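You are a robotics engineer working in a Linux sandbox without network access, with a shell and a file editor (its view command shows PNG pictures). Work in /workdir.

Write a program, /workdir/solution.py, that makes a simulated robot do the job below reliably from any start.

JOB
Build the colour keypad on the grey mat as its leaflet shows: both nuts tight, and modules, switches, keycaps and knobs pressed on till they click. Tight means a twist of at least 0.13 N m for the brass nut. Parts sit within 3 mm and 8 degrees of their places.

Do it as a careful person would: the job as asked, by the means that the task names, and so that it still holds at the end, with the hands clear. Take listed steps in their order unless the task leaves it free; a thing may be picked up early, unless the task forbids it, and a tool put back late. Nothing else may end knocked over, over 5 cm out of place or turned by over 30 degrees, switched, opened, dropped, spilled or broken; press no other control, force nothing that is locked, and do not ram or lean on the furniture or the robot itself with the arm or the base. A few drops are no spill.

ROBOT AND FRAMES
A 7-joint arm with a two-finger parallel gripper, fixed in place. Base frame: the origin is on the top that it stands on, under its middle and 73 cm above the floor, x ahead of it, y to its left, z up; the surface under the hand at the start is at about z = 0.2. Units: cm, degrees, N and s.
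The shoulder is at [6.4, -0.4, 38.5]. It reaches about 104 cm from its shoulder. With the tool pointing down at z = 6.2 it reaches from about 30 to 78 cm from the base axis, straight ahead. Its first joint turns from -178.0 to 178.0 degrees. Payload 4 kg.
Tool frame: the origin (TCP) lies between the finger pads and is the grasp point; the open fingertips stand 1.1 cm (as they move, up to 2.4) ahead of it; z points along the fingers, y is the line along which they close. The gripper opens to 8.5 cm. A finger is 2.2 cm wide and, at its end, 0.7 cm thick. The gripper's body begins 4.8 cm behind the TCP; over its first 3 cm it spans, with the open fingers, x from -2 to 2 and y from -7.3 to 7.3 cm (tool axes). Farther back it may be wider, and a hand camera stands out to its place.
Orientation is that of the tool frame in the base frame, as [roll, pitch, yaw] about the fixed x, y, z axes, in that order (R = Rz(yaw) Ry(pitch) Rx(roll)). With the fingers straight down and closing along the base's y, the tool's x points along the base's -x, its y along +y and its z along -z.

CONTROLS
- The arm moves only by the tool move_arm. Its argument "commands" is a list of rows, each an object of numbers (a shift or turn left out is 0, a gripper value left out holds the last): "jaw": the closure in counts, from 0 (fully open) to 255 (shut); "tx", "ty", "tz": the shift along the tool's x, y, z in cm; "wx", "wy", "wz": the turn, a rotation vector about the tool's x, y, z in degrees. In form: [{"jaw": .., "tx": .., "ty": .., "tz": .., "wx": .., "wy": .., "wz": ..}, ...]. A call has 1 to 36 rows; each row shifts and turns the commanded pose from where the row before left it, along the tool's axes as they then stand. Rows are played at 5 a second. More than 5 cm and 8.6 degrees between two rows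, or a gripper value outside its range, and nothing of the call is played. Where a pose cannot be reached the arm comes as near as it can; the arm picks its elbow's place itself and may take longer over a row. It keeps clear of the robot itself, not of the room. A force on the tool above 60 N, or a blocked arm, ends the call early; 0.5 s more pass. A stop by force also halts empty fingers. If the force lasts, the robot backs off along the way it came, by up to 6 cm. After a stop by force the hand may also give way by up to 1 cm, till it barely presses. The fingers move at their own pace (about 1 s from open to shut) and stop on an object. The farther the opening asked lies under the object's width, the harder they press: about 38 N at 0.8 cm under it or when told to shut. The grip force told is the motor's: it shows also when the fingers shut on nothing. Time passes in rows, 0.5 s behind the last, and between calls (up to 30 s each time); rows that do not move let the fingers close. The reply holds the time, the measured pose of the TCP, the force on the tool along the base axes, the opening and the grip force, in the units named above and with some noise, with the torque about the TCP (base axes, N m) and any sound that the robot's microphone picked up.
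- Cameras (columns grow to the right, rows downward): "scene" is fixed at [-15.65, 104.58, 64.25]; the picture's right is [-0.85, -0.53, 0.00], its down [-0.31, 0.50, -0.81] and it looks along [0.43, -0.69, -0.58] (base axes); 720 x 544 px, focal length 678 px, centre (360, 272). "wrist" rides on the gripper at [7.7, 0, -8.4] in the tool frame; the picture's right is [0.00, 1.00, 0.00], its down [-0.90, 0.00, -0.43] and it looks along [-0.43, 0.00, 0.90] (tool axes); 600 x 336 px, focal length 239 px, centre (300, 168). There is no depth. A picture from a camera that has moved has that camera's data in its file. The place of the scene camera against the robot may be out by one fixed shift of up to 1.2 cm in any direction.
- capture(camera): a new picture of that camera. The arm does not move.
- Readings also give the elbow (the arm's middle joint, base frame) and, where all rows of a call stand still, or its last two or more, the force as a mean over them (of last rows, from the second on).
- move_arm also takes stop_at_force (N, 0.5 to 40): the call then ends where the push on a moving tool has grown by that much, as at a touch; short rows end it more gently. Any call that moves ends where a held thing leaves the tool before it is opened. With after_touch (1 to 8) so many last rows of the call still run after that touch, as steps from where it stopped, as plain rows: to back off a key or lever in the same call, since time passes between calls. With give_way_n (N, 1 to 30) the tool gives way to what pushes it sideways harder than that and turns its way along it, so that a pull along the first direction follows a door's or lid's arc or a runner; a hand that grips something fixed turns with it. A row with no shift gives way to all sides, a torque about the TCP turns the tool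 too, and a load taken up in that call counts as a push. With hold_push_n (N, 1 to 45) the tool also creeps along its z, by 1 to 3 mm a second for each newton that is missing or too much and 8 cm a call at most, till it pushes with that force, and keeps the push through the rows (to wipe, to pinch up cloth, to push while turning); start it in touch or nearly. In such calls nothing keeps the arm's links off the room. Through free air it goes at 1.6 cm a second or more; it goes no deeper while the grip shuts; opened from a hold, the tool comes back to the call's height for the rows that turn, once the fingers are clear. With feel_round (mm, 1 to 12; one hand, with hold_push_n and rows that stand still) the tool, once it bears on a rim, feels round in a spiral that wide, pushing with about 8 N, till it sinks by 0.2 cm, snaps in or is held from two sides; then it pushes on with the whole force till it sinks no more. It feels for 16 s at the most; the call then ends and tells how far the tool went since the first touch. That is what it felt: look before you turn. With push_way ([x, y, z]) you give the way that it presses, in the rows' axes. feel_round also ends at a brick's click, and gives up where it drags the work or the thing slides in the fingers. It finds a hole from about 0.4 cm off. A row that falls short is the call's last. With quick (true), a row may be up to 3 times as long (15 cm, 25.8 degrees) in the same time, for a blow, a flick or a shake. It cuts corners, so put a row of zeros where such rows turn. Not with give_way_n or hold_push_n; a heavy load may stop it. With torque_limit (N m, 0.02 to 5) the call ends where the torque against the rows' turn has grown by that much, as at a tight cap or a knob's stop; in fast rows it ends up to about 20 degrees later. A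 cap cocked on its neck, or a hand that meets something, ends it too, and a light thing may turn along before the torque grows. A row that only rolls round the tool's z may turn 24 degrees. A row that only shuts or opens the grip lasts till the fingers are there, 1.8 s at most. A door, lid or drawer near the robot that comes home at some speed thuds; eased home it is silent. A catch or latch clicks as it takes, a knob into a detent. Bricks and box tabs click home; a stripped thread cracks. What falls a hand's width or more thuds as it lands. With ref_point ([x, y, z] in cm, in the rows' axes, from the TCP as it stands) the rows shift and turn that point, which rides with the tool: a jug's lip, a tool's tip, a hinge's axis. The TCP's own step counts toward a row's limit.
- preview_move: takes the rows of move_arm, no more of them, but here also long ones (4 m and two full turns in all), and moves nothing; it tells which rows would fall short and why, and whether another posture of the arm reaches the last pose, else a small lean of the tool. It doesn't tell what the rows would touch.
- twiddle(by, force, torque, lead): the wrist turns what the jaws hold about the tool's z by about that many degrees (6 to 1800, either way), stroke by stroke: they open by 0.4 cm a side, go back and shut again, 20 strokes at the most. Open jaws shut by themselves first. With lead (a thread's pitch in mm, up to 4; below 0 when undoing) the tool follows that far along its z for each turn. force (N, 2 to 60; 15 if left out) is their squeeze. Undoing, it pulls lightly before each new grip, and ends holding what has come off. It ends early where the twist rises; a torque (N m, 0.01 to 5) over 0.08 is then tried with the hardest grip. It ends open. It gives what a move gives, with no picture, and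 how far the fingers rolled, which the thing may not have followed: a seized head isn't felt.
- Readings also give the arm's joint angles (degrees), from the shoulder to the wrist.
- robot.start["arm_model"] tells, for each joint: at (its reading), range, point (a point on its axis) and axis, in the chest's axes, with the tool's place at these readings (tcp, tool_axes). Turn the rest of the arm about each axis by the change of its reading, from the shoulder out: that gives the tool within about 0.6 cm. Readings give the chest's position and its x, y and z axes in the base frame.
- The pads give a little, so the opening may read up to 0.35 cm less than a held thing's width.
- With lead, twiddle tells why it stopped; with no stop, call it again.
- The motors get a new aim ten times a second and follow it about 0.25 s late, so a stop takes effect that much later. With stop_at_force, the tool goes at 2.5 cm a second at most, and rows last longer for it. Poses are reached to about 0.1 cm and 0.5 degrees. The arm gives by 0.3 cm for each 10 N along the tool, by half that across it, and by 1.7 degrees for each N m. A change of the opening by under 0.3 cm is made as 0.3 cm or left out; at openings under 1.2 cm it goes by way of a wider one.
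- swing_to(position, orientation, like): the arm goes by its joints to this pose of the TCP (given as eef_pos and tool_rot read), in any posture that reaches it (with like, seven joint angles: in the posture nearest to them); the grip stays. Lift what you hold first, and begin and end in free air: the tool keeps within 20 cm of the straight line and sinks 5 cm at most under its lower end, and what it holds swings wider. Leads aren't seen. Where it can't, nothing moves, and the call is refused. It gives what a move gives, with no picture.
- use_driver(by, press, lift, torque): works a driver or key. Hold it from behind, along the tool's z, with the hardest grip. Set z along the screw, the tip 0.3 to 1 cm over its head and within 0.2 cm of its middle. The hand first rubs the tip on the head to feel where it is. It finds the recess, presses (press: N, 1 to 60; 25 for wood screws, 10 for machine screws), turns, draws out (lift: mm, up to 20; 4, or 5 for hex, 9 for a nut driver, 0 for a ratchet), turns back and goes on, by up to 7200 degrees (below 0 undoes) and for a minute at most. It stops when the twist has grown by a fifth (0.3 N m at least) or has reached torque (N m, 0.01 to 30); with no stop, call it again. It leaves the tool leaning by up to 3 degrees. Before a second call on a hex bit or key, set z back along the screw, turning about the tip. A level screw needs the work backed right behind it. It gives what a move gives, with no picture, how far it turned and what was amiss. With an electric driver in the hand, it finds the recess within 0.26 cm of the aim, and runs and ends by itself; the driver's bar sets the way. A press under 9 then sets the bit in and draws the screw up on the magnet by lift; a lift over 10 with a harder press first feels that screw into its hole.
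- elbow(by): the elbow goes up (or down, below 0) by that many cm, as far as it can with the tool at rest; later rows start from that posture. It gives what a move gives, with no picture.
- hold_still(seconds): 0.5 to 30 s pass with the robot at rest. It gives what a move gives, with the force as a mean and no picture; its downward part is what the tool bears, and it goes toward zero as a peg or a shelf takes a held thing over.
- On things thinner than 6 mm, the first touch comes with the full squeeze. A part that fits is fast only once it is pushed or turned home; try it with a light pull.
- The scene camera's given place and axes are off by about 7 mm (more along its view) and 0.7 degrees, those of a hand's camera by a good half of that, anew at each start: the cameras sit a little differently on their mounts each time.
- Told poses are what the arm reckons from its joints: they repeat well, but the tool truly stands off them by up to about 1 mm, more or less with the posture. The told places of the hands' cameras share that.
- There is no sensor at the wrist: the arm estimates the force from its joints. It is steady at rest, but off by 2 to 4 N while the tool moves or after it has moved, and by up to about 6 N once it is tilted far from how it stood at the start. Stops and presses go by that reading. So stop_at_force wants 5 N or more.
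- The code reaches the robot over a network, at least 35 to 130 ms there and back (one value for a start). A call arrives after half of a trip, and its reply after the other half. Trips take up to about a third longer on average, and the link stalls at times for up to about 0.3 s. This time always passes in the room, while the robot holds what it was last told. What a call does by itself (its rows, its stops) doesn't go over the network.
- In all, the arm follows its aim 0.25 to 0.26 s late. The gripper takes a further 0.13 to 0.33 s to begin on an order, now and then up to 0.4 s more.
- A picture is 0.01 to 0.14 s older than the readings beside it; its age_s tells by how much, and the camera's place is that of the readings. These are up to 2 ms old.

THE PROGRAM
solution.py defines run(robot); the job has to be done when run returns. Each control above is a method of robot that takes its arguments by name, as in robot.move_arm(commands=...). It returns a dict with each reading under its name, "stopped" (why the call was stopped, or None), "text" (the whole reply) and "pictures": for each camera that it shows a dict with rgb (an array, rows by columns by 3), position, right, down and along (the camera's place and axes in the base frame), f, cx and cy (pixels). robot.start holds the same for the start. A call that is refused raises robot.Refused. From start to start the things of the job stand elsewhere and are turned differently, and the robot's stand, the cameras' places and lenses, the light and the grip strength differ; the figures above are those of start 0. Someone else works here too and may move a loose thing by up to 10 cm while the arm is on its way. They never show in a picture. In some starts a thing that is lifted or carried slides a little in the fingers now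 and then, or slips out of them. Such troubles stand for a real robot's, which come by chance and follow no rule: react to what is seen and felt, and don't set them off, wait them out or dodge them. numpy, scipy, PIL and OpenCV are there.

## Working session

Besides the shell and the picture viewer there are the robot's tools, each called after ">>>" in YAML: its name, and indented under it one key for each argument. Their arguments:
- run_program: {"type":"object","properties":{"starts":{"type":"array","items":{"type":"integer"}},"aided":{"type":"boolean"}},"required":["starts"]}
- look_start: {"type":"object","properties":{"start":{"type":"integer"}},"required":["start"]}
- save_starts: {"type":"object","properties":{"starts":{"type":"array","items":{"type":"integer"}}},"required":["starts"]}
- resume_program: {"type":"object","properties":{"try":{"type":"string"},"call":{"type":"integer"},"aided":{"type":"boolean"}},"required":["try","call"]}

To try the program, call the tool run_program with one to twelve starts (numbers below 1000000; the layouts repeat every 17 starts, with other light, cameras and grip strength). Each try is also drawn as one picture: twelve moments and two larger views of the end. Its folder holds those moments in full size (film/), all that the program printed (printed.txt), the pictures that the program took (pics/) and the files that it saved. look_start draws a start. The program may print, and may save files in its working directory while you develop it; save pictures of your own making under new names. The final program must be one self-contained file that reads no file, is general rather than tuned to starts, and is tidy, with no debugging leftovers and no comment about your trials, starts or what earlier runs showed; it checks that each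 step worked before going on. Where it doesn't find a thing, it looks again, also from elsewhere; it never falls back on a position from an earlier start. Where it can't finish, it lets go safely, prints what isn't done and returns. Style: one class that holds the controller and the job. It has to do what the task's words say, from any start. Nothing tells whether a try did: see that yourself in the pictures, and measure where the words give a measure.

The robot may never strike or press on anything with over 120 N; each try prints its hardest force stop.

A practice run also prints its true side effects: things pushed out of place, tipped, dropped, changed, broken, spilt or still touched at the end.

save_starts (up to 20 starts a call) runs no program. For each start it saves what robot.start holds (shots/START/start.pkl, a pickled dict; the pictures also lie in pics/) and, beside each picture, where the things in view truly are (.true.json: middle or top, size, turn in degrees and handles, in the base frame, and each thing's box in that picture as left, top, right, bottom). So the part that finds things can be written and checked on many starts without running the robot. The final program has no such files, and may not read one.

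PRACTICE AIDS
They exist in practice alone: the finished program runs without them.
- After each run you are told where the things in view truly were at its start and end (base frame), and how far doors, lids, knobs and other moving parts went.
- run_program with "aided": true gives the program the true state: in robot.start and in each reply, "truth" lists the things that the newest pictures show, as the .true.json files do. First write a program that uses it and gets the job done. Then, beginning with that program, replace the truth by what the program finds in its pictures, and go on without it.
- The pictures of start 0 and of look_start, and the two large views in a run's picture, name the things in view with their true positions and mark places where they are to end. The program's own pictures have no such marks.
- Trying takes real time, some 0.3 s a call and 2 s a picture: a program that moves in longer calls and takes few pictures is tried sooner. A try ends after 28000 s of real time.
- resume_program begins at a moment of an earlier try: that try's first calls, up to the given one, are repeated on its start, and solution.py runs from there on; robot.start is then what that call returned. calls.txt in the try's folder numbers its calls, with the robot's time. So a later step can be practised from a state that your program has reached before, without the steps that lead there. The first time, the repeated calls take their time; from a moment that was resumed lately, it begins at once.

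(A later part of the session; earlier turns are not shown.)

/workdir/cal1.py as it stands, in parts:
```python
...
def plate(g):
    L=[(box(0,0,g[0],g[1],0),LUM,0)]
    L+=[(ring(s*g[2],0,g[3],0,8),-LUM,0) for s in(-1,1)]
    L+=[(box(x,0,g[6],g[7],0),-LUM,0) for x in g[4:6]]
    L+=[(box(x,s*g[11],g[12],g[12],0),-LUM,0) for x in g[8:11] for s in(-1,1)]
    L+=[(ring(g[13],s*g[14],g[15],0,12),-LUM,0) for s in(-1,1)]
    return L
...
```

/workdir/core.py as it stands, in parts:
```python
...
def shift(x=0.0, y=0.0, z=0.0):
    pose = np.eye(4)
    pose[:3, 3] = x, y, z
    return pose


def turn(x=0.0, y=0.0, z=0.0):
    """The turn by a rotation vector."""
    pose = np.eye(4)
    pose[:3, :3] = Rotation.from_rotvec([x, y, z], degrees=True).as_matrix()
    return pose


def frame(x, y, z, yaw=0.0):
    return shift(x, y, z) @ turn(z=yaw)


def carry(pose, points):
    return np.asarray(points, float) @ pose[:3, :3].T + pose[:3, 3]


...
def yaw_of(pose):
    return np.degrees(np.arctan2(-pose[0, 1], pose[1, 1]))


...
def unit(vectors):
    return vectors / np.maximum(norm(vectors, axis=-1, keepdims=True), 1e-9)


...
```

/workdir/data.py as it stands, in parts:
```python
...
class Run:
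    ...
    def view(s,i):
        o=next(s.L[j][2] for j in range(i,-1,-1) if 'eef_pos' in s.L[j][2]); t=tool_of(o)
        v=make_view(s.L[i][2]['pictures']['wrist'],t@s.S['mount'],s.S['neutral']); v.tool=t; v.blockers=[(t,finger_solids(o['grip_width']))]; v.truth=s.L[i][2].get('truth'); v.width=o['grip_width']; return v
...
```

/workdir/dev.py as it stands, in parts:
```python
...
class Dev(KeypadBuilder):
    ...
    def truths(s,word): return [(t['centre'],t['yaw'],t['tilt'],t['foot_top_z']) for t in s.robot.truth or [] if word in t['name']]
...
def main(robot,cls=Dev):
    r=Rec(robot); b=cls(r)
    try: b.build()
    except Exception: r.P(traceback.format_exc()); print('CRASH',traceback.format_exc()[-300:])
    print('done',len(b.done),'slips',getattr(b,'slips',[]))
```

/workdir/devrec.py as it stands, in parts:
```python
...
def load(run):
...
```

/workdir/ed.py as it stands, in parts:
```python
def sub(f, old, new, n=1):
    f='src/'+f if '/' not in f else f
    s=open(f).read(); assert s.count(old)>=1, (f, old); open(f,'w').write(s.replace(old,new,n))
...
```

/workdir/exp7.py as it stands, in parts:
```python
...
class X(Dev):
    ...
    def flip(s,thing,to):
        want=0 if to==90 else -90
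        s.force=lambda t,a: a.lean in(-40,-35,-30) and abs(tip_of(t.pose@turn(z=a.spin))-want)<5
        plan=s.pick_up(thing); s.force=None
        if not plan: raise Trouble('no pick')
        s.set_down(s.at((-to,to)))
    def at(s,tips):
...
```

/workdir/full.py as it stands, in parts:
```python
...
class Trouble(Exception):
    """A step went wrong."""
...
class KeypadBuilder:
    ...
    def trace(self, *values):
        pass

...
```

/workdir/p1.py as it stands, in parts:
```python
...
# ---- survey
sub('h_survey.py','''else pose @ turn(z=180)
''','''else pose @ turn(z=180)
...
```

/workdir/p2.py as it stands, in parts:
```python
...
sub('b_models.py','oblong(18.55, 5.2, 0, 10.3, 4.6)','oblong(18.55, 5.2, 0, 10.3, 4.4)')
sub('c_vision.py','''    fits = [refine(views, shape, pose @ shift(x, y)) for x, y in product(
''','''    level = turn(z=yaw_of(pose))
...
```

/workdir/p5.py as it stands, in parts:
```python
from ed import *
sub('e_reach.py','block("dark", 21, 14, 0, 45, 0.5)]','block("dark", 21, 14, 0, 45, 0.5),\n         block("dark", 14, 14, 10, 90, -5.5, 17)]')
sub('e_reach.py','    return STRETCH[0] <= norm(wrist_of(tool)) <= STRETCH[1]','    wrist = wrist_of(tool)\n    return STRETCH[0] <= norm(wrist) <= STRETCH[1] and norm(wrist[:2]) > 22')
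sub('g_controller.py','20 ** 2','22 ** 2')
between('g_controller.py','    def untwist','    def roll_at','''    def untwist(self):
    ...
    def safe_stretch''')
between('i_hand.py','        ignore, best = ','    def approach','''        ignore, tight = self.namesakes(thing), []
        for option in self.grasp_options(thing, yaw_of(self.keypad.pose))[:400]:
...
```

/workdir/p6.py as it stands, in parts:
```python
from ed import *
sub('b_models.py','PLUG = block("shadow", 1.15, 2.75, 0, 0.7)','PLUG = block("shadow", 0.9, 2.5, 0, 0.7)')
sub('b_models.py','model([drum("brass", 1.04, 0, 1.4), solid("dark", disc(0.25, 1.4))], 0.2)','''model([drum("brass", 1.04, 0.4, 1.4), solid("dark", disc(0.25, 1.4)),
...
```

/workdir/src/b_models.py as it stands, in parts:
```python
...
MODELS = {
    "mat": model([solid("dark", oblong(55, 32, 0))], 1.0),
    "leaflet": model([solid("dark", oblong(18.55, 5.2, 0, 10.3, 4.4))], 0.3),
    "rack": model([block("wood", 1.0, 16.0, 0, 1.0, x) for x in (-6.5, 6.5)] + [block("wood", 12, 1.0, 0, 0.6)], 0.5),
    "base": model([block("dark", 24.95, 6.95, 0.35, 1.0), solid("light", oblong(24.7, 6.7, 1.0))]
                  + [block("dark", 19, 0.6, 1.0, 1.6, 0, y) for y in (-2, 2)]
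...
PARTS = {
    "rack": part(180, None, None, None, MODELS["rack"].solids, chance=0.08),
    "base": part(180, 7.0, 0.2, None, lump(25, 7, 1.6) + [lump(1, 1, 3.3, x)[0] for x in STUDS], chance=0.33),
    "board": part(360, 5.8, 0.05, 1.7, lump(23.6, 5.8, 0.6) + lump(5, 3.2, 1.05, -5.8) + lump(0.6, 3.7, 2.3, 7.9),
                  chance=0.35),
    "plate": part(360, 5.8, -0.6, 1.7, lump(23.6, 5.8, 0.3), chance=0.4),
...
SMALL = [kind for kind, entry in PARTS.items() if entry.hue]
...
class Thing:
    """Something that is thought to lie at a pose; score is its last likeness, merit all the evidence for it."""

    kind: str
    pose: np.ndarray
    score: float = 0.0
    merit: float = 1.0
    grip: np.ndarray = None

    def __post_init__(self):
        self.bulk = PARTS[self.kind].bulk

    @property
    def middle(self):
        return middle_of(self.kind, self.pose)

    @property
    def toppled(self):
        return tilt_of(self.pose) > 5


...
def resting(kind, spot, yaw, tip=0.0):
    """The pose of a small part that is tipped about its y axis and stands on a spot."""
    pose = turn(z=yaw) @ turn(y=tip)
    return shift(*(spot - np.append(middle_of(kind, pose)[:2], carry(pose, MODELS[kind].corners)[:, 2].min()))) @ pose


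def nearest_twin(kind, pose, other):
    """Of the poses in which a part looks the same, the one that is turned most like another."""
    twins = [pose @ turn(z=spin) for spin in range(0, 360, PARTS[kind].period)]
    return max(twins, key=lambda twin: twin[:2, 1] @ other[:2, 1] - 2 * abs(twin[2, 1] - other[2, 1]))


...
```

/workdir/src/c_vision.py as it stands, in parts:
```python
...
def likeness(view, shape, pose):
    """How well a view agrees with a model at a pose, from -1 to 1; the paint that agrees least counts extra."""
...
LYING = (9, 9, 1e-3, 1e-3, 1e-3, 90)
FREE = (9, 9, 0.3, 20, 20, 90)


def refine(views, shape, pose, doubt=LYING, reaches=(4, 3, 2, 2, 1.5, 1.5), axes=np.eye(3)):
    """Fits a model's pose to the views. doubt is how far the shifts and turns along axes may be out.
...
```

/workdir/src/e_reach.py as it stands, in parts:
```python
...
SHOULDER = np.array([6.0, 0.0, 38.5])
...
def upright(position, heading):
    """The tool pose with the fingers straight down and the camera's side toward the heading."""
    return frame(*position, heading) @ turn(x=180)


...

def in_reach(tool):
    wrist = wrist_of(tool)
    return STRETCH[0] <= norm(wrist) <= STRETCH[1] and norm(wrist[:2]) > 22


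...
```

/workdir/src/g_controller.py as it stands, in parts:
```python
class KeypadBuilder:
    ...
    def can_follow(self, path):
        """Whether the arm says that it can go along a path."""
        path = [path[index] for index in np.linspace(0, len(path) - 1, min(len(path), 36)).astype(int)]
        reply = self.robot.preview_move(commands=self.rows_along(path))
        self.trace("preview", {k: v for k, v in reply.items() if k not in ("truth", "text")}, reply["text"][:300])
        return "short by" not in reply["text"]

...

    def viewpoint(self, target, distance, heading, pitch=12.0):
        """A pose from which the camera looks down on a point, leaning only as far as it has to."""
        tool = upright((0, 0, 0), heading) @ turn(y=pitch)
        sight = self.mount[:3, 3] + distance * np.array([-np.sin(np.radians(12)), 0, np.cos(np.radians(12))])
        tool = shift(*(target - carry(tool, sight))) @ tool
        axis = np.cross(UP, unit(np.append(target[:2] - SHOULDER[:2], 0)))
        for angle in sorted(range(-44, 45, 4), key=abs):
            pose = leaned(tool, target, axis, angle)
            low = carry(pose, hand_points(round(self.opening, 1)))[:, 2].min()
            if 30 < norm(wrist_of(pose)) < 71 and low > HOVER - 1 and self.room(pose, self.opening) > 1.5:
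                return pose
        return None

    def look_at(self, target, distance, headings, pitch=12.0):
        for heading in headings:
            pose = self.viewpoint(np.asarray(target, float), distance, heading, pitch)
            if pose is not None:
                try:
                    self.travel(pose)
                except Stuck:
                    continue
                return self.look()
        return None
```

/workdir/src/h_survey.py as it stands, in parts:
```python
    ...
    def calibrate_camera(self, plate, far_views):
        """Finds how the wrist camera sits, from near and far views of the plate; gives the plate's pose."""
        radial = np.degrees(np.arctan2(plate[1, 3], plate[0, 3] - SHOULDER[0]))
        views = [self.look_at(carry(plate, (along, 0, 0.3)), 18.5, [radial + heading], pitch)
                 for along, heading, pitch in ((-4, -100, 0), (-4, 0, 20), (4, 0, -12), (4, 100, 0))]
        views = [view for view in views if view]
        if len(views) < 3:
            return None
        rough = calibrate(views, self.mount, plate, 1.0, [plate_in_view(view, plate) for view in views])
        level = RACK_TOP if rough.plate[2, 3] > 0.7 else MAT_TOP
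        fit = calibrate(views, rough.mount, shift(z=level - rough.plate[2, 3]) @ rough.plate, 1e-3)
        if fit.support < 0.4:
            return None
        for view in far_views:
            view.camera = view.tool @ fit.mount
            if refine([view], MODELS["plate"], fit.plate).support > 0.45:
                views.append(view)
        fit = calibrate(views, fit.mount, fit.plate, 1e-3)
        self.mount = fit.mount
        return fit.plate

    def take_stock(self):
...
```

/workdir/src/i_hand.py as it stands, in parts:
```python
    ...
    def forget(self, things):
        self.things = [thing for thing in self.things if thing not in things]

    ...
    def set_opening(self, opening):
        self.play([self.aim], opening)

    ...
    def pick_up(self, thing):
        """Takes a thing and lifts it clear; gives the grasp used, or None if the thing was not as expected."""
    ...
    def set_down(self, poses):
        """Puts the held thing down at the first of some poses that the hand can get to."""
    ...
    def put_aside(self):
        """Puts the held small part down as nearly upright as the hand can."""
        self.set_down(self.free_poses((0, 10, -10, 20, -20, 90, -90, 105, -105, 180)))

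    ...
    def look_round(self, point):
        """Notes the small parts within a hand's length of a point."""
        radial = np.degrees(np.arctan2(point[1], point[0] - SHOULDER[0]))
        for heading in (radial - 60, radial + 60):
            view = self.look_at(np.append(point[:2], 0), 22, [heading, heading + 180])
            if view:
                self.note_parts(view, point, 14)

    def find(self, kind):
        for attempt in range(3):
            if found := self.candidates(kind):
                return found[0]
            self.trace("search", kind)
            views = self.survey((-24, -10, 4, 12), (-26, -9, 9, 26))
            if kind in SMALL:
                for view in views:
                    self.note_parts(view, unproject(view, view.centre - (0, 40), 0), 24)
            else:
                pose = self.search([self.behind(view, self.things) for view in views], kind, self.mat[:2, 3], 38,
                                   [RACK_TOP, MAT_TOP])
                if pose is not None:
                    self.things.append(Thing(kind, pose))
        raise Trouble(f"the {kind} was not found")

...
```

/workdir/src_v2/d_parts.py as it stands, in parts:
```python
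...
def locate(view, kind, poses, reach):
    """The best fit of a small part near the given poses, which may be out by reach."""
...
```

```bash
cd /workdir && cat src/j_keypad.py src/z_run.py; cat dev.py devrec.py; cat data.py; cat t4.py; cat ed.py; cat lg.sh; cat dbg.py
```

```text
    # ---- the keypad

    def fit_keypad(self, views):
        """Corrects the keypad's pose by some views; tells whether they show it near where it was thought to be."""
        top = STEPS[min(max(len(self.done) - 1, 0), 2)]
        cover = SimpleNamespace(pose=self.keypad.pose, bulk=[
            body for step in self.done[3:] for body in moved(PARTS[step.kind].bulk, step.seat)])
        fit = refine_long([self.behind(view, [cover]) for view in views], MODELS[top.kind], self.keypad.pose @ top.seat)
        self.trace("keypad", fit.support, inverse(self.keypad.pose) @ fit.pose @ inverse(top.seat))
        if fit.support > 0.25:
            self.keypad.pose = fit.pose @ inverse(top.seat)
        return fit.support > 0.25

    def measure_keypad(self):
        for _ in range(3):
            yaw = yaw_of(self.keypad.pose)
            headings = sorted((yaw - 90, yaw + 90), key=lambda heading: abs(
                self.roll_at(upright(self.keypad.pose[:3, 3], heading))))
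            views = [self.look_at(carry(self.keypad.pose, (along, 0, 1)), 17, headings, 0) for along in (-5, 5)]
            if self.fit_keypad([view for view in views if view]):
                return
            top = STEPS[min(max(len(self.done) - 1, 0), 2)]
            pose = self.search(self.survey(), top.kind, self.keypad.pose[:2, 3], 20, [MAT_TOP + top.seat[2, 3]])
            if pose is not None:
                self.keypad.pose = pose @ inverse(top.seat)
        raise Trouble("the keypad was not found")

    def suits_keypad(self, pose, margin):
        """Whether the keypad would lie wholly on the mat, with both studs where the hand can stand over them."""
        corners = carry(inverse(self.mat) @ pose, oblong(25, 7, 0))[:, :2]
        radii = norm(carry(pose, [(x, 0, 0) for x in STUDS])[:, :2] - SHOULDER[:2], axis=1)
        return np.all(np.abs(corners) < MAT_HALF - margin) and np.all(np.abs(radii - 49.5) < 21.5 - 2 * margin)

    def keypad_spot(self):
        """The best place on the mat for the keypad, and the small parts that lie in its way."""
        others = [thing for thing in self.things if thing is not self.keypad]
        outlines = [carry(thing.pose, bulk_points(thing)) * [1, 1, 0] + UP for thing in others]
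        points, firsts = np.vstack(outlines), np.cumsum([0] + [len(outline) for outline in outlines[:-1]])
        best = None
        for along, across, yaw in product(range(-15, 16), np.arange(-11.5, 12, 0.5), (0, -15, 15)):
            pose = self.mat @ frame(along, across, 0, yaw)
            if self.suits_keypad(pose, 0.7):
                gaps = np.minimum.reduceat(distances(points, pose, PARTS["base"].bulk[:1]), firsts)
                near = [thing for thing, gap in zip(others, gaps) if gap < (1.0 if thing.kind in SMALL else 1.8)]
                cost = (sum(20 if thing.kind in SMALL else 1000 for thing in near) + abs(yaw) / 5
                        + 0.2 * apart(pose, self.keypad.pose) + 2 * np.sum((2.5 - gaps).clip(0, 1.5)))
                if best is None or cost < best[0]:
                    best = cost, pose, near
        if best is None or best[0] >= 1000:
            raise Trouble("there is no room for the keypad on the mat")
        return best[1:]

    def clear_away(self, thing, spot):
        """Moves a small part to a free place outside a spot that is kept for the keypad."""
        if self.pick_up(thing):
            kept = Thing("base", spot)
            self.things.append(kept)
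            try:
                self.put_aside()
            finally:
                self.forget([kept])
        else:
            self.forget([thing])
            self.look_round(thing.pose[:3, 3])

    def lay_out_keypad(self):
        """Sees to it that the keypad lies on the mat and within reach."""
        for _ in range(10):
            if self.suits_keypad(self.keypad.pose, 0.0):
                return
            spot, in_the_way = self.keypad_spot()
            self.trace("spot", inverse(self.mat) @ spot, [thing.kind for thing in in_the_way])
            if in_the_way:
                self.clear_away(in_the_way[0], spot)
                continue
            if self.pick_up(self.keypad):
                turns = (0, 180) if not self.done[1:] else (0,)
                self.set_down(sorted((spot @ turn(z=spin) for spin in turns), key=lambda pose: abs(
                    self.roll_at(pose @ inverse(self.keypad.grip)) - self.roll)))
            self.measure_keypad()
        raise Trouble("the base could not be laid on the mat")

    # ---- fitting the parts

    def goal_for(self, step):
        """The tool pose that brings the held part to its seat; of two, the one whose camera sees more of the keypad."""
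        def cost(goal):
            inward = goal[:3, 0] @ (self.keypad.pose[:3, 3] + self.keypad.pose[:3, 0] * 2 - goal[:3, 3]) > 0
            return abs(self.roll_at(goal)) - 60 * inward
        spins = (0,) if PARTS[step.kind].period == 360 else (0, 180)
        return min((self.keypad.pose @ step.seat @ turn(z=spin) @ inverse(self.held.grip) for spin in spins), key=cost)

    def height_over(self, goal):
        return self.tool()[2, 3] - goal[2, 3]

    def fit_in_hand(self, view):
        """Where the held part sits in the fingers, and how well the view bears that out."""
        thing = self.held
        doubt = (0.3, 0.02, 0.1, 0.5, 3, 0.5) if thing.kind in SMALL else (0.5, 0.1, 0.2, 1, 3, 1)
        bare = SimpleNamespace(**{**vars(view), "blockers": view.blockers[:1]})
        fit = refine([bare], MODELS[thing.kind], view.tool @ thing.grip, doubt, axes=view.tool[:3, :3])
        grip = inverse(view.tool) @ fit.pose
        self.trace("in hand", thing.kind, fit.support, grip[:3, 3] - thing.grip[:3, 3],
                   rotation_vector(grip @ inverse(thing.grip)))
        return grip, fit.support

    def line_up(self, step, offset=np.eye(4)):
        """Brings the held part exactly over its seat, just clear of the keypad; gives the tool's pose when seated."""
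        goal, large = self.goal_for(step), step.kind not in SMALL
        if large:
            side = np.sign(carry(inverse(goal), self.aim[:3, 3])[1])
            self.travel(shift(z=4) @ goal @ shift(y=8 * side))
        else:
            self.travel(shift(z=3) @ goal)
        view, before = self.look(), self.keypad.pose
        grip, _ = self.fit_in_hand(view)
        if large:
            self.held.grip = grip
        if not self.fit_keypad([view]) or apart(before, self.keypad.pose) > (0.2 if large else 1.0):
            self.measure_keypad()
        elif large:
            self.keypad.pose = before
        goal = self.goal_for(step) @ offset
        ready = shift(z=PARTS[step.kind].entry + 0.3) @ goal
        if apart(self.aim, ready) > 1.2:
            self.travel(shift(z=1.0) @ ready, rest=0)
        if not self.close_in(ready, 6.0):
            raise Trouble(f"the {step.kind} met something over its place")
        self.align(ready, *((0.05, 10) if large else ()))
        return goal

    def lay_on(self, step):
        """Lowers the board or the plate over the studs."""
        loose = max(0.1, -0.05 - PARTS[step.kind].grip)
        for along, across in ((0, 0), (0, 0), (0.09, 0), (-0.09, 0), (0, 0.09), (0, -0.09)):
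            goal = self.line_up(step, shift(along, across))
            self.close_in(shift(z=loose) @ goal, 6.0, 0.15)
            self.trace("lowered", self.height_over(goal))
            if self.height_over(goal) < loose + 0.3:
                break
            self.glide(shift(z=4) @ goal)
            self.measure_keypad()
        else:
            raise Trouble(f"the {step.kind} did not go over the studs")
        self.release(5.0)
        view, seat = self.look(), self.keypad.pose @ step.seat
        fit = refine([view], MODELS[step.kind], seat, FREE)
        self.trace("laid", fit.support, inverse(seat) @ fit.pose)
        if fit.support < 0.3 or tilt_of(fit.pose) > 2.5 or norm(fit.pose[:3, 3] - seat[:3, 3]) > 0.45:
            raise Trouble(f"the {step.kind} does not lie flat in its place")
        self.keypad.pose = refine([view], MODELS[step.kind], seat).pose @ inverse(step.seat)

    def twiddle(self, by, torque):
        self.call("twiddle", by=by, force=15, torque=torque, lead=0.7)
        self.aim, self.opening = self.tool(), self.state["grip_width"]
        return self.state["fingers rolled"]

    def tighten(self):
        rolled = 0.0
        while rolled < 3200:
            rolled += self.twiddle(1800, TIGHT)
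            if self.state["stopped"]:
                break
        self.trace("turned", rolled)
        for _ in range(3):
            if self.twiddle(40, TIGHT + 0.02) < 5:
                break

    def screw_on(self, step):
        """Starts a nut on its stud, and turns it till it is tight."""
        goal = self.line_up(step)
        self.close_in(goal, 5.0, 0.08)
        self.trace("touch", self.height_over(goal))
        if self.height_over(goal) > 0.6:
            self.play([self.aim] * 5, hold_push_n=8, feel_round=3)
            self.trace("felt", self.height_over(goal))
        if self.height_over(goal) > 0.6:
            raise Trouble("the nut did not go onto its stud")
        self.play([self.aim @ turn(z=20 * count) for count in range(1, 5)], hold_push_n=5)
        self.held = None
        self.tighten()
        self.glide(backed(self.aim, 4))

    def clicked(self):
        return "snap" in str(self.state.get("heard"))

    def press_on(self, step):
        """Presses a part home till it clicks."""
        goal = self.line_up(step)
        self.close_in(shift(z=-0.1) @ goal, 5.0, 0.08)
        self.trace("touch", self.height_over(goal))
        clicked = self.clicked()
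        pushes = [{"hold_push_n": 22}, {"hold_push_n": 30}, {"hold_push_n": 26, "feel_round": 3}]
        for options in pushes[::-1] if self.height_over(goal) > 0.33 else pushes:
            if not clicked:
                self.play([self.aim] * 6, **options)
                clicked = self.clicked()
                self.trace("pressed", clicked, self.height_over(goal))
        self.play([self.aim] * 3, hold_push_n=2)
        if not clicked:
            raise Trouble(f"the {step.kind} did not click home")
        self.release()

    def attempt(self, step):
        self.lay_out_keypad()
        if step.kind == "base":
            self.measure_keypad()
            if self.keypad.pose[:3, 0] @ self.mat[:3, 0] < 0:
                self.keypad.pose = self.keypad.pose @ turn(z=180)
            return
        self.fetch(step.kind)
        {"board": self.lay_on, "plate": self.lay_on, "nut": self.screw_on}.get(step.kind, self.press_on)(step)
        self.keypad.bulk = self.keypad.bulk + moved(PARTS[step.kind].bulk, step.seat)

    def fit(self, step):
        """Does a step of the leaflet, and tries again where that goes wrong."""
        for _ in range(6):
            try:
                self.attempt(step)
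            except Slip as trouble:
                self.trace("TROUBLE", trouble)
                thing, self.held = self.held, None
                self.after_slip(thing)
            except Trouble as trouble:
                self.trace("TROUBLE", trouble)
                if not self.held or step.kind not in SMALL:
                    raise
                self.glide(backed(self.aim, 3))
                self.put_aside()
            else:
                self.done.append(step)
                return
        raise Trouble(f"the {step.kind} could not be fitted")

    def after_slip(self, thing):
        point = carry(self.tool(), thing.grip[:3, 3])
        if thing is self.keypad:
            self.things.append(thing)
            thing.pose = frame(*point[:2], MAT_TOP, yaw_of(self.tool() @ thing.grip))
            self.measure_keypad()
        else:
            self.look_round(point)

    def trace(self, *values):
        pass

    def build(self):
        try:
            self.take_stock()
            self.keypad = self.find("base")
            for step in STEPS:
                self.fit(step)
        except (Trouble, self.robot.Refused) as trouble:
            print(f"Stopped: {trouble}. Not done: {', '.join(step.kind for step in STEPS[len(self.done):])}.")
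        self.held = None
        self.glide(shift(z=10) @ self.aim)


def run(robot):
    KeypadBuilder(robot).build()
import sys,os,traceback; sys.path.insert(0,'/workdir')
from dbg import *
from devrec import Rec
def fmt(v):
    if isinstance(v,np.ndarray): return pp(v) if v.shape==(4,4) else str(v)
    if isinstance(v,(float,np.floating)): return f'{v:.2f}'
    return str(v)
class Dev(KeypadBuilder):
    short=False
    def trace(s,*a): s.robot.P('>',*map(fmt,a))
    def truths(s,word): return [(t['centre'],t['yaw'],t['tilt'],t['foot_top_z']) for t in s.robot.truth or [] if word in t['name']]
    def fit(s,step):
        pickle.dump({k:v for k,v in vars(s).items() if k not in('robot','state')},open(f'st_{s.robot.n}.pkl','wb'))
        s.robot.P('=====',len(s.done),step.kind,'call',s.robot.n)
        if not s.done: s.robot.P(' '.join(k+':'+','.join(f'{t.merit*10:.0f}' for t in s.things if t.kind==k) for k in SMALL))
        try: super().fit(step)
        except Trouble as e:
            if len(s.done)<3: raise
            print('SKIP',len(s.done),step.kind,e); s.done.append(step)
            if s.held: s.release()
    def after_slip(s,thing):
        s.slips=getattr(s,'slips',[])+[thing.kind]
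        s.call('hold_still',seconds=1); super().after_slip(thing); s.trace('truth',s.truths(thing.kind))
    def tighten(s):
        if s.short: s.twiddle(100,TIGHT)
        else: super().tighten()
def main(robot,cls=Dev):
    r=Rec(robot); b=cls(r)
    try: b.build()
    except Exception: r.P(traceback.format_exc()); print('CRASH',traceback.format_exc()[-300:])
    print('done',len(b.done),'slips',getattr(b,'slips',[]))
import pickle,time,numpy as np,sys,cv2
SKIP=('stopped','text','time','eef_pos','tool_rot','contact_force','wrist_torque','grip_width','gripper_force','joint angles','elbow',"joints allow a turn about the tool's z of",'chest position','chest axes','truth','pictures','arm_model','stops so far')
class Rec:
    def __init__(s,r):
        s.r=r; s.start=r.start; s.Refused=r.Refused; s.f=open('log.txt','w'); s.pk=open('rec.pkl','wb'); s.n=0; s.t0=time.time(); s.truth=r.start.get('truth')
        pickle.dump(('start',{},r.start),s.pk)
    def P(s,*a): print(*a,file=s.f,flush=True)
    def __getattr__(s,name):
        fn=getattr(s.r,name)
        def call(**kw):
            o=fn(**kw); s.n+=1
            if o.get('truth'): s.truth=o['truth']
            q=dict(o); q['pictures']={c:{**{k:v for k,v in p.items() if k!='rgb'},'png':cv2.imencode('.png',p['rgb'])[1]} for c,p in o.get('pictures',{}).items()}
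            pickle.dump((name,kw,q),s.pk); s.pk.flush()
            a={k:(round(v,2) if isinstance(v,float) else v) for k,v in kw.items() if k not in('commands','position','like','orientation')}
            if 'eef_pos' in o:
                s.P(f"#{s.n} {name[:4]}{len(kw.get('commands',''))}",a or '',o['eef_pos'],o['tool_rot'],'F',o['contact_force'],'Tz',o['wrist_torque'][2],'w',o['grip_width'],o['gripper_force'],(o['stopped'] or '')[:150].replace('the force on the tool changed by as much as was asked; the commanded pose now lies on the row','TOUCH').replace("'s line, as far along as the tool got",''),{k:v for k,v in o.items() if k not in SKIP and k!='mean force' and not k.startswith('stopped')} or '','j',[round(j) for j in o['joint angles']],f"t{o['time']} r{time.time()-s.t0:.0f}")
            else: s.P(f'#{s.n} {name}')
            return o
        return call
def load(run):
    import cv2,glob
    f=open(run+'/rec.pkl','rb'); out=[]
    while True:
        try: out.append(pickle.load(f))
        except EOFError: break
    files={c:sorted(glob.glob(f'{run}/pics/*_{c}.png'),key=lambda s:int(s.split('/')[-1].split('_')[0]))[1:] for c in ('wrist','scene')}
    for i,(n,kw,o) in enumerate(out):
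        if n=='capture':
            for c,p in o['pictures'].items():
                if 'png' in p: p['rgb']=cv2.imdecode(p['png'],1)
                else: p['rgb']=cv2.imread(files[c].pop(0))[:,:,::-1].copy()
    return out
from dbg import *
from devrec import load
def survey_data(run):
    L=load('runs/'+run); S=pickle.load(open(f'runs/{run}/state.pkl','rb')); st=L[0][2]
    tool=shift(*st['eef_pos']); tool[:3,:3]=Rotation.from_euler('xyz',st['tool_rot'],degrees=True).as_matrix()
    told=inverse(tool)@told_camera(st['pictures']['wrist']); V=[]
    for n,kw,o in L:
        if n=='capture' and 'wrist' in o['pictures']:
            p=o['pictures']['wrist']; t=told_camera(p)@inverse(told)
            v=make_view(p,t@S['mount'],S['neutral']); v.tool=t; v.blockers=[(t,finger_solids(8.5))]; V.append(v)
    S['V']=V; S['start']=st
    return S
RUNS={0:'006_start0',2:'006_start2',4:'007_start4',6:'007_start6',7:'007_start7',8:'007_start8',9:'007_start9',**{k:f'008_start{k}' for k in (1,3,5,10,11,12,13,14,15,16)}}
def truth(k):
    return json.load(open(f'shots/{k}/pics/000_scene.true.json'))['things']
def ortho(V,mat,z,scale=14,u=(-38,42),v=(-32,19)):
    X,Y=np.meshgrid(np.arange(*u,1/scale),np.arange(v[1],v[0],-1/scale))
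    G=carry(mat,np.dstack([X,Y,np.full_like(X,z-.2)])); acc=0;W=0
    for w in V:
        seen=in_sight(w,G.reshape(-1,3)).reshape(X.shape)
        ray=unit(G-w.camera[:3,3]); wt=seen*ray[...,2]**24/norm(G-w.camera[:3,3],axis=2)**2
        acc=acc+wt[...,None]*sample(w.picture['rgb'].astype(np.float32),project(w,G)); W=W+wt
    return (acc/np.maximum(W,1e-20)[...,None]).astype(np.uint8)
def tool_of(o):
    t=shift(*o['eef_pos']); t[:3,:3]=Rotation.from_euler('xyz',o['tool_rot'],degrees=True).as_matrix(); return t
class Run:
    def __init__(s,run):
        import glob
        s.L=load('runs/'+run); s.run=run
        s.ns=sorted(int(f.split('_')[-1][:-4]) for f in glob.glob(f'runs/{run}/st_*.pkl'))
        s.S=s.state(s.ns[-1])
    def state(s,n): return pickle.load(open(f'runs/{s.run}/st_{max(k for k in s.ns if k<=max(n,s.ns[0]))}.pkl','rb'))
    def view(s,i):
        o=next(s.L[j][2] for j in range(i,-1,-1) if 'eef_pos' in s.L[j][2]); t=tool_of(o)
        v=make_view(s.L[i][2]['pictures']['wrist'],t@s.S['mount'],s.S['neutral']); v.tool=t; v.blockers=[(t,finger_solids(o['grip_width']))]; v.truth=s.L[i][2].get('truth'); v.width=o['grip_width']; return v
    def builder(s,n):
        b=KeypadBuilder.__new__(KeypadBuilder); vars(b).update(s.state(n)); b.state=next(s.L[j][2] for j in range(n,-1,-1) if 'eef_pos' in s.L[j][2]); return b
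from t1 import *
import re
R=Run('022_start4'); ims=[]; P=[]
for l in open('runs/022_start4/log.txt'):
    m=re.match(r'> PHOTO (\d+) (\d+) (\w+) \(([-\d.]+),([-\d.]+),([-\d.]+) y([-\d.]+)',l)
    if m: P.append((int(m[1]),int(m[2]),m[3],np.array([float(m[4]),float(m[5]),0]),float(m[7])))
if __name__=='__main__':
  for a,b in zip(P[::2],P[1::2]):
    V=[R.view(a[0]),R.view(b[0])]; kind=a[2]
    t=locate(V[0],kind,[resting(kind,a[3],y,a[1]) for y in range(0,360,10)],1.5)
    f=refine(V,MODELS[kind],t.pose); g=refine(V,MODELS[kind],f.pose,(9,9,.3,15,15,90))
    print(kind,a[1],pp(f.pose),[round(likeness(v,MODELS[kind],f.pose),2) for v in V],pp(g.pose),[round(likeness(v,MODELS[kind],g.pose),2) for v in V])
    ims+=[crop(v,middle_of(kind,f.pose),64,4,[(kind,f.pose)]) for v in V]
  tile(ims,6)
def sub(f, old, new, n=1):
    f='src/'+f if '/' not in f else f
    s=open(f).read(); assert s.count(old)>=1, (f, old); open(f,'w').write(s.replace(old,new,n))
def between(f, a, b, new):
    f='src/'+f if '/' not in f else f
    s=open(f).read(); i=s.index(a); j=s.index(b,i) if b else len(s); open(f,'w').write(s[:i]+new+s[j:])
#!/bin/bash
# lg.sh RUN from to : compact log between call numbers
awk -v a="#$2" -v b="#$3" '$1==a{p=1} p{print} $1==b{exit}' /workdir/runs/$1/log.txt | sed -e 's/; the commanded pose is now the measured one//g' -e "s/{'stopped in[^}]*}//" -e 's/ r[0-9]*$//' -e 's/ Tz [-0-9.]*//' -e "s/stop_at_force/s/; s/hold_push_n/h/" | cut -c1-${4:-210}
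from full import *
import pickle,json,time
np.set_printoptions(precision=2,suppress=True,linewidth=200)
def gam(a,g=.65): return (255*(a/255.)**g).astype(np.uint8)
def overlay(view,items,k=2,crop=None,g=.65):
    im=cv2.resize(gam(view.picture['rgb'],g),None,fx=k,fy=k,interpolation=cv2.INTER_CUBIC)
    for it in items:
        n,pose=it[:2]; e=visible_edges(view,MODELS[n] if isinstance(n,str) else n,pose)
        for p,nn in zip(e.pixel*k-.5,e.normal):
            t=np.array([-nn[1],nn[0]])*k*.6
            cv2.line(im,tuple(np.round((p-t)*16).astype(int).tolist()),tuple(np.round((p+t)*16).astype(int).tolist()),(255,0,255),1,cv2.LINE_AA,4)
        if len(it)>2 and len(e.pixel): cv2.putText(im,it[2],tuple(int(a) for a in e.pixel.min(0)*k),0,.45,(255,255,0),1)
    if crop is not None:
        u,v,w,h=crop; im=cv2.getRectSubPix(im,(w*k,h*k),(float(u*k),float(v*k)))
    return im
def tile(ims,n,name='v/a.png'):
    ims=list(ims)+[np.zeros_like(ims[0])]*(-len(ims)%n)
    cv2.imwrite('/workdir/'+name,np.vstack([np.hstack(ims[k:k+n]) for k in range(0,len(ims),n)])[:,:,::-1])
def pp(p): return f'({p[0,3]:.2f},{p[1,3]:.2f},{p[2,3]:.2f} y{yaw_of(p):.1f} t{tilt_of(p):.1f})'
```

```bash
cd /workdir && for r in runs/019_* runs/02*; do grep -B3 -A1 "TROUBLE.*slip" $r/log.txt | cut -c1-230 | sed "s#^#$(basename $r) #"; done | head -50; echo; for k in nut radio screen switch knob red green blue yellow white purple; do echo $k $(grep -h "> grasp $k" runs/019_*/log.txt | awk '{print $7}' | sort -n | tr '\n' ' '); done; cat exp7.py; cat t1.py t_stock.py
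```

```text
019_start19 #109 move1  [36.69, 37.82, 2.92] [-179.9, 0.0, 56.6] F [-1.4, -1.5, 2.4] Tz 0.03 w 2.08 26.5   j [42, 57, -14, 98, 26, 28, -16] t199.9 r245
019_start19 #110 move4  [36.6, 37.77, 8.72] [-179.9, 0.1, 56.6] F [0.9, -1.9, -2.2] Tz -0.09 w 2.08 26.8   j [40, 51, -17, 98, 24, 35, -14] t201.3 r246
019_start19 #111 move11  [35.08, 24.72, 8.83] [-179.5, -0.2, 50.7] F [-1.6, -1.8, 1.7] Tz -0.06 w 0.0 21.8 stopped in row 5: the held thing left the tool; the commanded pose is now the measured one  j [30, 43, -13, 119, 26, 20, -14] t202.7 r2
019_start19 > TROUBLE the nut slipped out of the fingers
019_start19 #112 hold0 {'seconds': 1} [35.09, 24.68, 8.85] [-179.6, -0.1, 50.7] F [-1.2, -0.6, 2.3] Tz -0.07 w 0.0 21.6   j [30, 43, -13, 119, 26, 20, -14] t204.3 r248
019_start27 #68 move6 {'stop_at_force': 9.0} [32.57, 44.6, 3.01] [-180.0, 0.0, 61.3] F [0.8, 0.9, 1.5] Tz 0.22 w 3.51 0.1   j [51, 59, -13, 91, 21, 33, -15] t135.8 r208
019_start27 #69 move1  [32.57, 44.61, 3.02] [-179.9, 0.0, 61.3] F [0.8, 1.0, 1.8] Tz 0.25 w 2.07 38.9   j [51, 59, -13, 91, 21, 33, -15] t137.4 r209
019_start27 #70 move4  [32.56, 44.63, 8.7] [-180.0, -0.1, 61.3] F [0.7, -0.8, -1.8] Tz -0.13 w 0.0 21.7 stopped in row 4: the held thing left the tool; the commanded pose is now the measured one  j [50, 53, -15, 91, 19, 39, -13] t138.9 r210
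019_start27 > TROUBLE the nut slipped out of the fingers
019_start27 #71 hold0 {'seconds': 1} [32.56, 44.64, 8.7] [-180.0, 0.0, 61.3] F [0.7, -0.8, -1.8] Tz -0.11 w 0.0 29.9   j [50, 53, -15, 91, 19, 39, -13] t140.4 r211
019_start30 #70 move6 {'stop_at_force': 9.0} [46.02, 0.61, 3.23] [179.9, 0.0, 45.2] F [0.7, -2.0, -0.8] Tz -0.14 w 7.15 0.0   j [-5, 52, -8, 115, 26, 14, 20] t139.9 r190
019_start30 #71 move1  [46.02, 0.61, 3.25] [179.9, 0.0, 45.2] F [0.9, -2.2, -0.6] Tz -0.14 w 5.8 23.5   j [-5, 52, -8, 115, 26, 14, 20] t141.3 r190
019_start30 #72 move4  [45.92, 0.53, 7.9] [179.8, 0.0, 45.2] F [0.5, -1.4, 0.2] Tz -0.18 w 4.28 0.1 stopped in row 4: the held thing left the tool; the commanded pose is now the measured one  j [-8, 45, -12, 116, 24, 21, 22] t142.7 r191
019_start30 > TROUBLE the board slipped out of the fingers
019_start30 #73 hold0 {'seconds': 1} [45.92, 0.53, 7.9] [179.9, 0.0, 45.2] F [1.3, -1.1, -1.5] Tz -0.14 w 4.28 0.1   j [-8, 45, -12, 116, 24, 21, 22] t144.3 r192

nut 0.64 0.66 0.68 0.72 0.73 0.73 0.74 0.74 0.74 0.74 0.74 0.74 0.75 0.75 0.75 0.75 0.76
radio 0.46 0.47 0.54 0.55 0.74 0.75
screen 0.52 0.67 0.69 0.70 0.76 0.76 0.79
switch 0.56 0.57 0.57 0.58 0.58 0.59 0.59 0.59 0.60 0.61 0.61 0.62 0.62 0.62 0.62 0.64 0.64 0.65 0.66 0.66 0.66 0.67 0.67 0.67 0.68 0.69 0.69 0.70 0.70 0.70 0.71 0.71 0.71 0.71 0.71 0.76
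knob 0.48 0.56 0.58 0.58 0.59 0.59 0.61 0.61 0.63 0.63 0.63 0.64 0.67 0.69 0.69 0.70 0.70 0.71 0.71 0.72 0.73 0.75 0.75 0.79 0.79 0.80 0.83 0.84
red 0.71 0.71 0.72 0.75 0.78 0.80 0.81
green 0.59 0.63 0.64 0.64 0.64 0.65 0.65 0.69 0.70 0.75 0.77 0.78
blue 0.52 0.62 0.63 0.64 0.64 0.65 0.65 0.66 0.68 0.73 0.75 0.76 0.77
yellow 0.71 0.71 0.71 0.71 0.71 0.71 0.72 0.74 0.74 0.74 0.75 0.76 0.76 0.76 0.76
white 0.47 0.48 0.48 0.49 0.49 0.50 0.51 0.51 0.53 0.57 0.60 0.64 0.76
purple 0.65 0.65 0.65 0.66 0.66 0.66 0.67 0.67 0.71 0.72 0.72 0.72 0.72
from dev import *
class X(Dev):
    force=None; blind=False
    def grasp_options(s,thing,yaw):
        o=super().grasp_options(thing,yaw)
        return o if s.force is None else sorted([a for a in o if s.force(thing,a)],key=lambda a:abs(s.roll_at(a.tool)))
    def check_place(s,thing,view):
        return True if s.blind else super().check_place(thing,view)
    def photos(s,thing,label):
        p=thing.middle; radial=np.degrees(np.arctan2(p[1],p[0]-6))
        for h in (-60,60):
            s.look_at(np.append(p[:2],0),19,[radial+h,radial+h+180]); s.trace('PHOTO',s.robot.n,label,thing.kind,thing.pose,s.truths({'switch':'switch ','red':'red','nut':'nut'}.get(thing.kind,thing.kind)))
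    def flip(s,thing,to):
        want=0 if to==90 else -90
        s.force=lambda t,a: a.lean in(-40,-35,-30) and abs(tip_of(t.pose@turn(z=a.spin))-want)<5
        plan=s.pick_up(thing); s.force=None
        if not plan: raise Trouble('no pick')
        s.set_down(s.at((-to,to)))
    def at(s,tips):
        for tip in tips:
            tool=turn(y=tip)@inverse(s.held.grip)
            if tool[2,2]<0 and -41<np.degrees(np.arcsin(tool[2,0]))<61:
                spots=carry(s.mat,[(u,v,-.2) for u in range(-26,10,2) for v in (-20,-22,-24,-26,-28)])
                room=s.clearances(spots+UP); cost=abs(norm(spots[:,:2]-[6,0],axis=1)-(46 if abs(tip)<170 else 56))+10*(5-room).clip(0)
                for spot in spots[np.argsort(cost)][:40]:
                    s.spot=spot
                    yield from sorted((resting(s.held.kind,spot,yaw,tip) for yaw in range(0,360,10)),key=lambda p:abs(s.roll_at(p@inverse(s.held.grip))))[:12]
    def build(s):
        s.take_stock(); s.keypad=s.find('base')
        s.trace('leaflet',inverse(s.mat)@s.leaflet)
        for kind,spot in zip(s.kinds,[(10,54,0),(4,53,0),(10,49,0),(4,48,0),(10,44,0),(4,43,0)]):
            s.spot=np.array(spot,float)
            for _ in range(2):
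                pickle.dump({k:v for k,v in vars(s).items() if k not in('robot','state','force')},open(f'st_{s.robot.n}.pkl','wb'))
                try:
                    s.blind=False; thing=s.find(kind)
                    s.force=None
                    if not s.pick_up(thing): s.forget([thing]); raise Trouble('no first pick')
                    s.set_down(s.at((0,)))
                    s.flip(thing,90); s.photos(thing,90); s.blind=True
                    s.flip(thing,180); s.photos(thing,180)
                    thing.merit=-1; thing.kind='white'; thing.pose=frame(*s.spot); thing.merit=.01
                    break
                except Trouble as e:
                    s.trace('TROUBLE',e); s.force=None
                    if s.held and not isinstance(e,Slip): s.put_aside()
                    s.held=None
        s.survey()
        pickle.dump({k:v for k,v in vars(s).items() if k not in('robot','state','force')},open(f'st_{s.robot.n}.pkl','wb'))
from data import *
import sys
def crop(v,p,s=70,k=5,items=()):
    u=project(v,p); return overlay(v,items,k=k,crop=(u[0],u[1],s,s))
if __name__=='__main__':
    R=Run('018_start3'); ims=[]
    for i,p in ((200,(17.8,61.3,1)),(222,(17.8,61.3,1)),(276,(17.8,61.3,1)),(282,None),(186+4,None),(313,(9.7,70.8,1))):
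        v=R.view(i); ims.append(crop(v,carry(v.tool,(0,0,2.2)) if p is None else p))
    tile(ims,3)
from data import *
import sys
class Fake:
    def __init__(s,st): s.start=st
for k in map(int,sys.argv[1:]):
    S=survey_data(RUNS[k]); V=S['V'][1:10]; b=KeypadBuilder(Fake(S['start'])); b.mat=S['mat']; b.mount=S['mount']; T=truth(k)
    b.things=[Thing(t.kind,t.pose) for t in pickle.load(open(f'runs/{RUNS[k]}/large.pkl','rb'))]; t0=time.time()
    for v in V: b.note_parts(v,unproject(v,v.centre-(0,40),0),24)
    print(k,' '.join(kind+':'+','.join(f'{t.merit*10:.0f}' for t in sorted((t for t in b.things if t.kind==kind),key=lambda t:-t.merit)) for kind in SMALL),f'{time.time()-t0:.0f}s',flush=True)
```

```bash
cd /workdir && cp -r src src_v3 && cat > e1.py <<'EOF'
from ed import *
sub('b_models.py','''    grip: np.ndarray = None

    def __post''','''    sure: bool = False
    grip: np.ndarray = None

    def __post''')
sub('b_models.py','''    """Something that is thought to lie at a pose; score is its last likeness, merit all the evidence for it."""''',
'''    """Something that is thought to lie at a pose.

    score is its last likeness, merit all the evidence for it, sure whether it is known which way up it lies, and
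    grip its pose in the tool frame while it is held.
    """''')
sub('b_models.py','''def nearest_twin(''','''def rest_poses(kind, spot):
    """For each way that a small part can lie, its poses on a spot."""
    period = PARTS[kind].period
    tips = (0, 45, 90, 180) + ((-45, -90) if period == 360 else ())
    return [[resting(kind, spot, yaw, tip) for yaw in range(0, 360 if tip % 180 else period, 15)] for tip in tips]


def nearest_twin(''')
open('src/d_parts.py','a').write('''

def crossing(eyes, points):
    """The point nearest to the sight lines from some eyes through some points."""
    across = [np.eye(3) - np.outer(ray, ray) for ray in unit(np.subtract(points, eyes))]
    return np.linalg.solve(sum(across) + 1e-3 * np.eye(3),
                           sum(matrix @ point for matrix, point in zip(across, points)) + 1e-3 * np.mean(points, 0))


def identify(views, kind, spot, reach):
    """The fits of a small part near a spot to views from several sides, one for each way that it may lie."""
    shape, fits = MODELS[kind], []
    for poses in rest_poses(kind, spot):
        seen = [(view.camera[:3, 3], fit) for view in views if (fit := locate(view, kind, poses, reach))]
        trials = []
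        for _, fit in seen:
            middle = crossing([eye for eye, _ in seen], [fit.middle for _, fit in seen])
            for start in (fit.pose, shift(*(middle - fit.middle)) @ fit.pose):
                pose = refine(views, shape, start, TOPPLED, axes=turn(z=yaw_of(start))[:3, :3]).pose
                trials.append(Thing(kind, pose, np.mean([likeness(view, shape, pose) for view in views])))
        fits += sorted(trials, key=lambda trial: trial.score)[-1:]
    return fits
''')
sub('c_vision.py','''FREE = (9, 9, 0.3, 20, 20, 90)
''','''TOPPLED = (9, 9, 0.1, 1, 6, 90)
FREE = (9, 9, 0.3, 20, 20, 90)
''')
sub('g_controller.py','''    def viewpoint(self, target, distance, heading, pitch=12.0):
        """A pose from which the camera looks down on a point, leaning only as far as it has to."""
        tool = upright((0, 0, 0), heading) @ turn(y=pitch)
        sight = self.mount[:3, 3] + distance * np.array([-np.sin(np.radians(12)), 0, np.cos(np.radians(12))])
''','''    def viewpoint(self, target, distance, heading, pitch, squint):
        """A pose from which the camera looks down on a point, leaning only as far as it has to.

        pitch turns the tool about its y, and squint is the angle from the tool's z to the line of sight.
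        """
        tool = upright((0, 0, 0), heading) @ turn(y=pitch)
        sight = self.mount[:3, 3] + carry(turn(y=-squint), (0, 0, distance))
''')
sub('g_controller.py','''headings, pitch=12.0):
        for heading in headings:
            pose = self.viewpoint(np.asarray(target, float), distance, heading, pitch)''','''headings, pitch=12.0, squint=12.0):
        for heading in headings:
            pose = self.viewpoint(np.asarray(target, float), distance, heading, pitch, squint)''')
sub('g_controller.py','''return "short by" not in reply["text"]''','''return "every row is in reach" in reply["text"]''')
sub('e_reach.py','''def in_reach(tool):''','''def outward_at(point):
    """The heading away from the robot."""
    return np.degrees(np.arctan2(point[1], point[0] - SHOULDER[0]))


def in_reach(tool):''')
sub('h_survey.py','''        radial = np.degrees(np.arctan2(plate[1, 3], plate[0, 3] - SHOULDER[0]))
''','''        radial = outward_at(plate[:3, 3])
''')
sub('i_hand.py','''        radial = np.degrees(np.arctan2(point[1], point[0] - SHOULDER[0]))
''','''        radial = outward_at(point)
''')
sub('i_hand.py','''    def find(self, kind):''','''    def views_round(self, point):
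        """Close views of a point, aslant from three sides."""
        if self.opening < 4:
            self.set_opening(4.0)
        turns = (-110, 0, 110) if self.roll < 0 else (110, 0, -110)
        views = [self.look_at(point, 17.5, outward_at(point) + np.array([1, 0.6, 1.3]) * heading, 0, 24)
                 for heading in turns]
        return [view for view in views if view]

    def find(self, kind):''')
EOF
python e1.py && ./build.sh && cat > exp8.py <<'EOF'
from exp7 import *
import random
class Y(X):
    def photos(s,thing,label,p=None):
        p=thing.middle if p is None else p; n=s.robot.n
        V=s.views_round(np.append(p[:2],.7)); s.trace('VIEWS',n,s.robot.n,label,thing.kind,np.array(p),s.truths({'switch':'switch ','red':'red','nut':'nut'}.get(thing.kind,thing.kind)))
    def save(s): pickle.dump({k:v for k,v in vars(s).items() if k not in('robot','state','force')},open(f'st_{s.robot.n}.pkl','wb'))
    def build(s):
        s.take_stock(); s.keypad=s.find('base'); s.save()
        s.robot.P(' '.join(k+':'+','.join(f'{t.merit*10:.0f}' for t in s.things if t.kind==k) for k in SMALL))
        for t in s.robot.start['truth']:
            if t['tilt']>10 and 'radio' in t['name']: s.photos(Thing('radio',np.eye(4)),'start',np.array(t['centre']))
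        for kind in s.kinds:
            s.spot=np.array([10,50,0.])
            try:
                s.blind=False; thing=s.find(kind); s.force=None
                if not s.pick_up(thing): s.forget([thing]); raise Trouble('no first pick')
                s.set_down(s.at((0,))); s.photos(thing,0)
                s.flip(thing,90); s.photos(thing,90); s.blind=True
                s.flip(thing,180); s.photos(thing,180)
                thing.kind='white'; thing.pose=frame(*s.spot); thing.merit=.01
            except Trouble as e:
                s.trace('TROUBLE',e); s.force=None
                if s.held and not isinstance(e,Slip): s.put_aside()
                s.held=None
        s.save()
EOF
cat > solution.py <<'EOF'
import sys; sys.path.insert(0,'/workdir')
def run(robot):
    import dev, exp8
    exp8.Y.kinds=['nut','screen','switch','green','knob','white']
    if not any(t['tilt']>10 and 'radio' in t['name'] for t in robot.start['truth']): exp8.Y.kinds=['nut','radio','screen','switch','red','knob']
    elif robot.start['eef_pos'][0]!=38.83: exp8.Y.kinds=['nut']
    dev.main(robot,exp8.Y)
EOF
python -c "
import json
for k in (0,5): print([(t['name'],t['centre'],t['tilt']) for t in json.load(open(f'shots/{k}/pics/000_scene.true.json'))['things'] if t['tilt']>3])"
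sed -i 's/b.mat=S\[.mat.\];/b.take_mat(S["mat"]);/' t_stock.py
(OMP_NUM_THREADS=1 python t_stock.py 0 1 2 3 4 5 6 7 8 > /tmp/a.txt & OMP_NUM_THREADS=1 python t_stock.py 9 10 11 12 13 14 15 16 > /tmp/b.txt; wait; cat /tmp/a.txt /tmp/b.txt)
```

```text
[('radio module', [32.6, 71.2, 0.8], 35)]
[('radio module', [53.9, -14.1, 0.8], 50)]
0 nut:15,10 radio:0 screen:7 switch:10,10,9,7,5,4 knob:16,8 red:6 green:5 blue:12 yellow:3 white:11 purple:12 22s
1 nut:15,11 radio:4 screen:2 switch:12,9,6,4,4,2 knob:17,12 red:5 green:11 blue:5 yellow: white:9 purple:5 16s
2 nut:14 radio:5 screen:5,2 switch:11,5,4,3,3 knob:13,10 red:4 green:5 blue:6 yellow:12 white:6 purple:5 23s
3 nut:14,3 radio:4 screen:2,1 switch:11,9,6,6,4,1 knob:9,2 red:1 green:10 blue:9 yellow:13 white:0 purple:5 20s
4 nut:11,7 radio:5 screen:5 switch:10,9,9,8,4,4 knob:7,2 red:12 green:6 blue:10 yellow:11 white:6 purple:5 16s
5 nut:10,6 radio: screen:10,0 switch:10,9,8,7,5,4 knob:8,7 red:5 green:5 blue:12 yellow:7 white:5 purple:5 21s
6 nut:13,7 radio:9 screen:9 switch:11,10,7,6,4,2 knob:14,8 red:9 green:13 blue:6 yellow:7 white:9 purple:5 17s
7 nut:7,5 radio:3 screen:11 switch:10,9,9,5,5,3 knob:10,7 red:4 green:4 blue:7 yellow:9 white:6 purple:9 21s
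8 nut:14,13 radio:5,1 screen:6 switch:11,9,5,5,4,1 knob:6,1 red:4 green:4 blue:11 yellow:8 white:9 purple:11 16s
9 nut:15,3 radio:3 screen:7 switch:8,6,6,4,3,2 knob:9,2 red:5 green:10 blue:9 yellow:10 white:8 purple:5 22s
10 nut:18,8 radio:7 screen:3 switch:10,10,9,8,5,4 knob:12,12 red:5 green:11 blue:11 yellow:6 white:12 purple:7 23s
11 nut:11,5 radio:0 screen:2 switch:7,7,6,5,4,4 knob:8,7 red:3 green:3 blue:3 yellow:6 white:6 purple:4 23s
12 nut:6,6 radio:7 screen:14,0 switch:8,8,5,5,4,4 knob:10,8 red:10 green:4 blue:6 yellow:5 white:4 purple:4 20s
13 nut:14,10 radio:0 screen:2 switch:9,8,6,6,4,4 knob:7,3 red:11 green:5 blue:9 yellow:6 white:5,0 purple:5 15s
14 nut:15,7 radio:12 screen:10 switch:10,6,5,5,5,5 knob:12,4 red:5 green:10 blue:5 yellow:14 white:5 purple:8 20s
15 nut:7,5 radio:5 screen:12,1,0 switch:10,10,5,5,5,1 knob:7,6 red:8 green:4 blue:9 yellow:6 white:6 purple:4 27s
16 nut:13,7 radio:7 screen:11 switch:10,6,6,5,4,2 knob:6,2 red:7 green:8 blue:12 yellow:6 white:8 purple:10 18s
```

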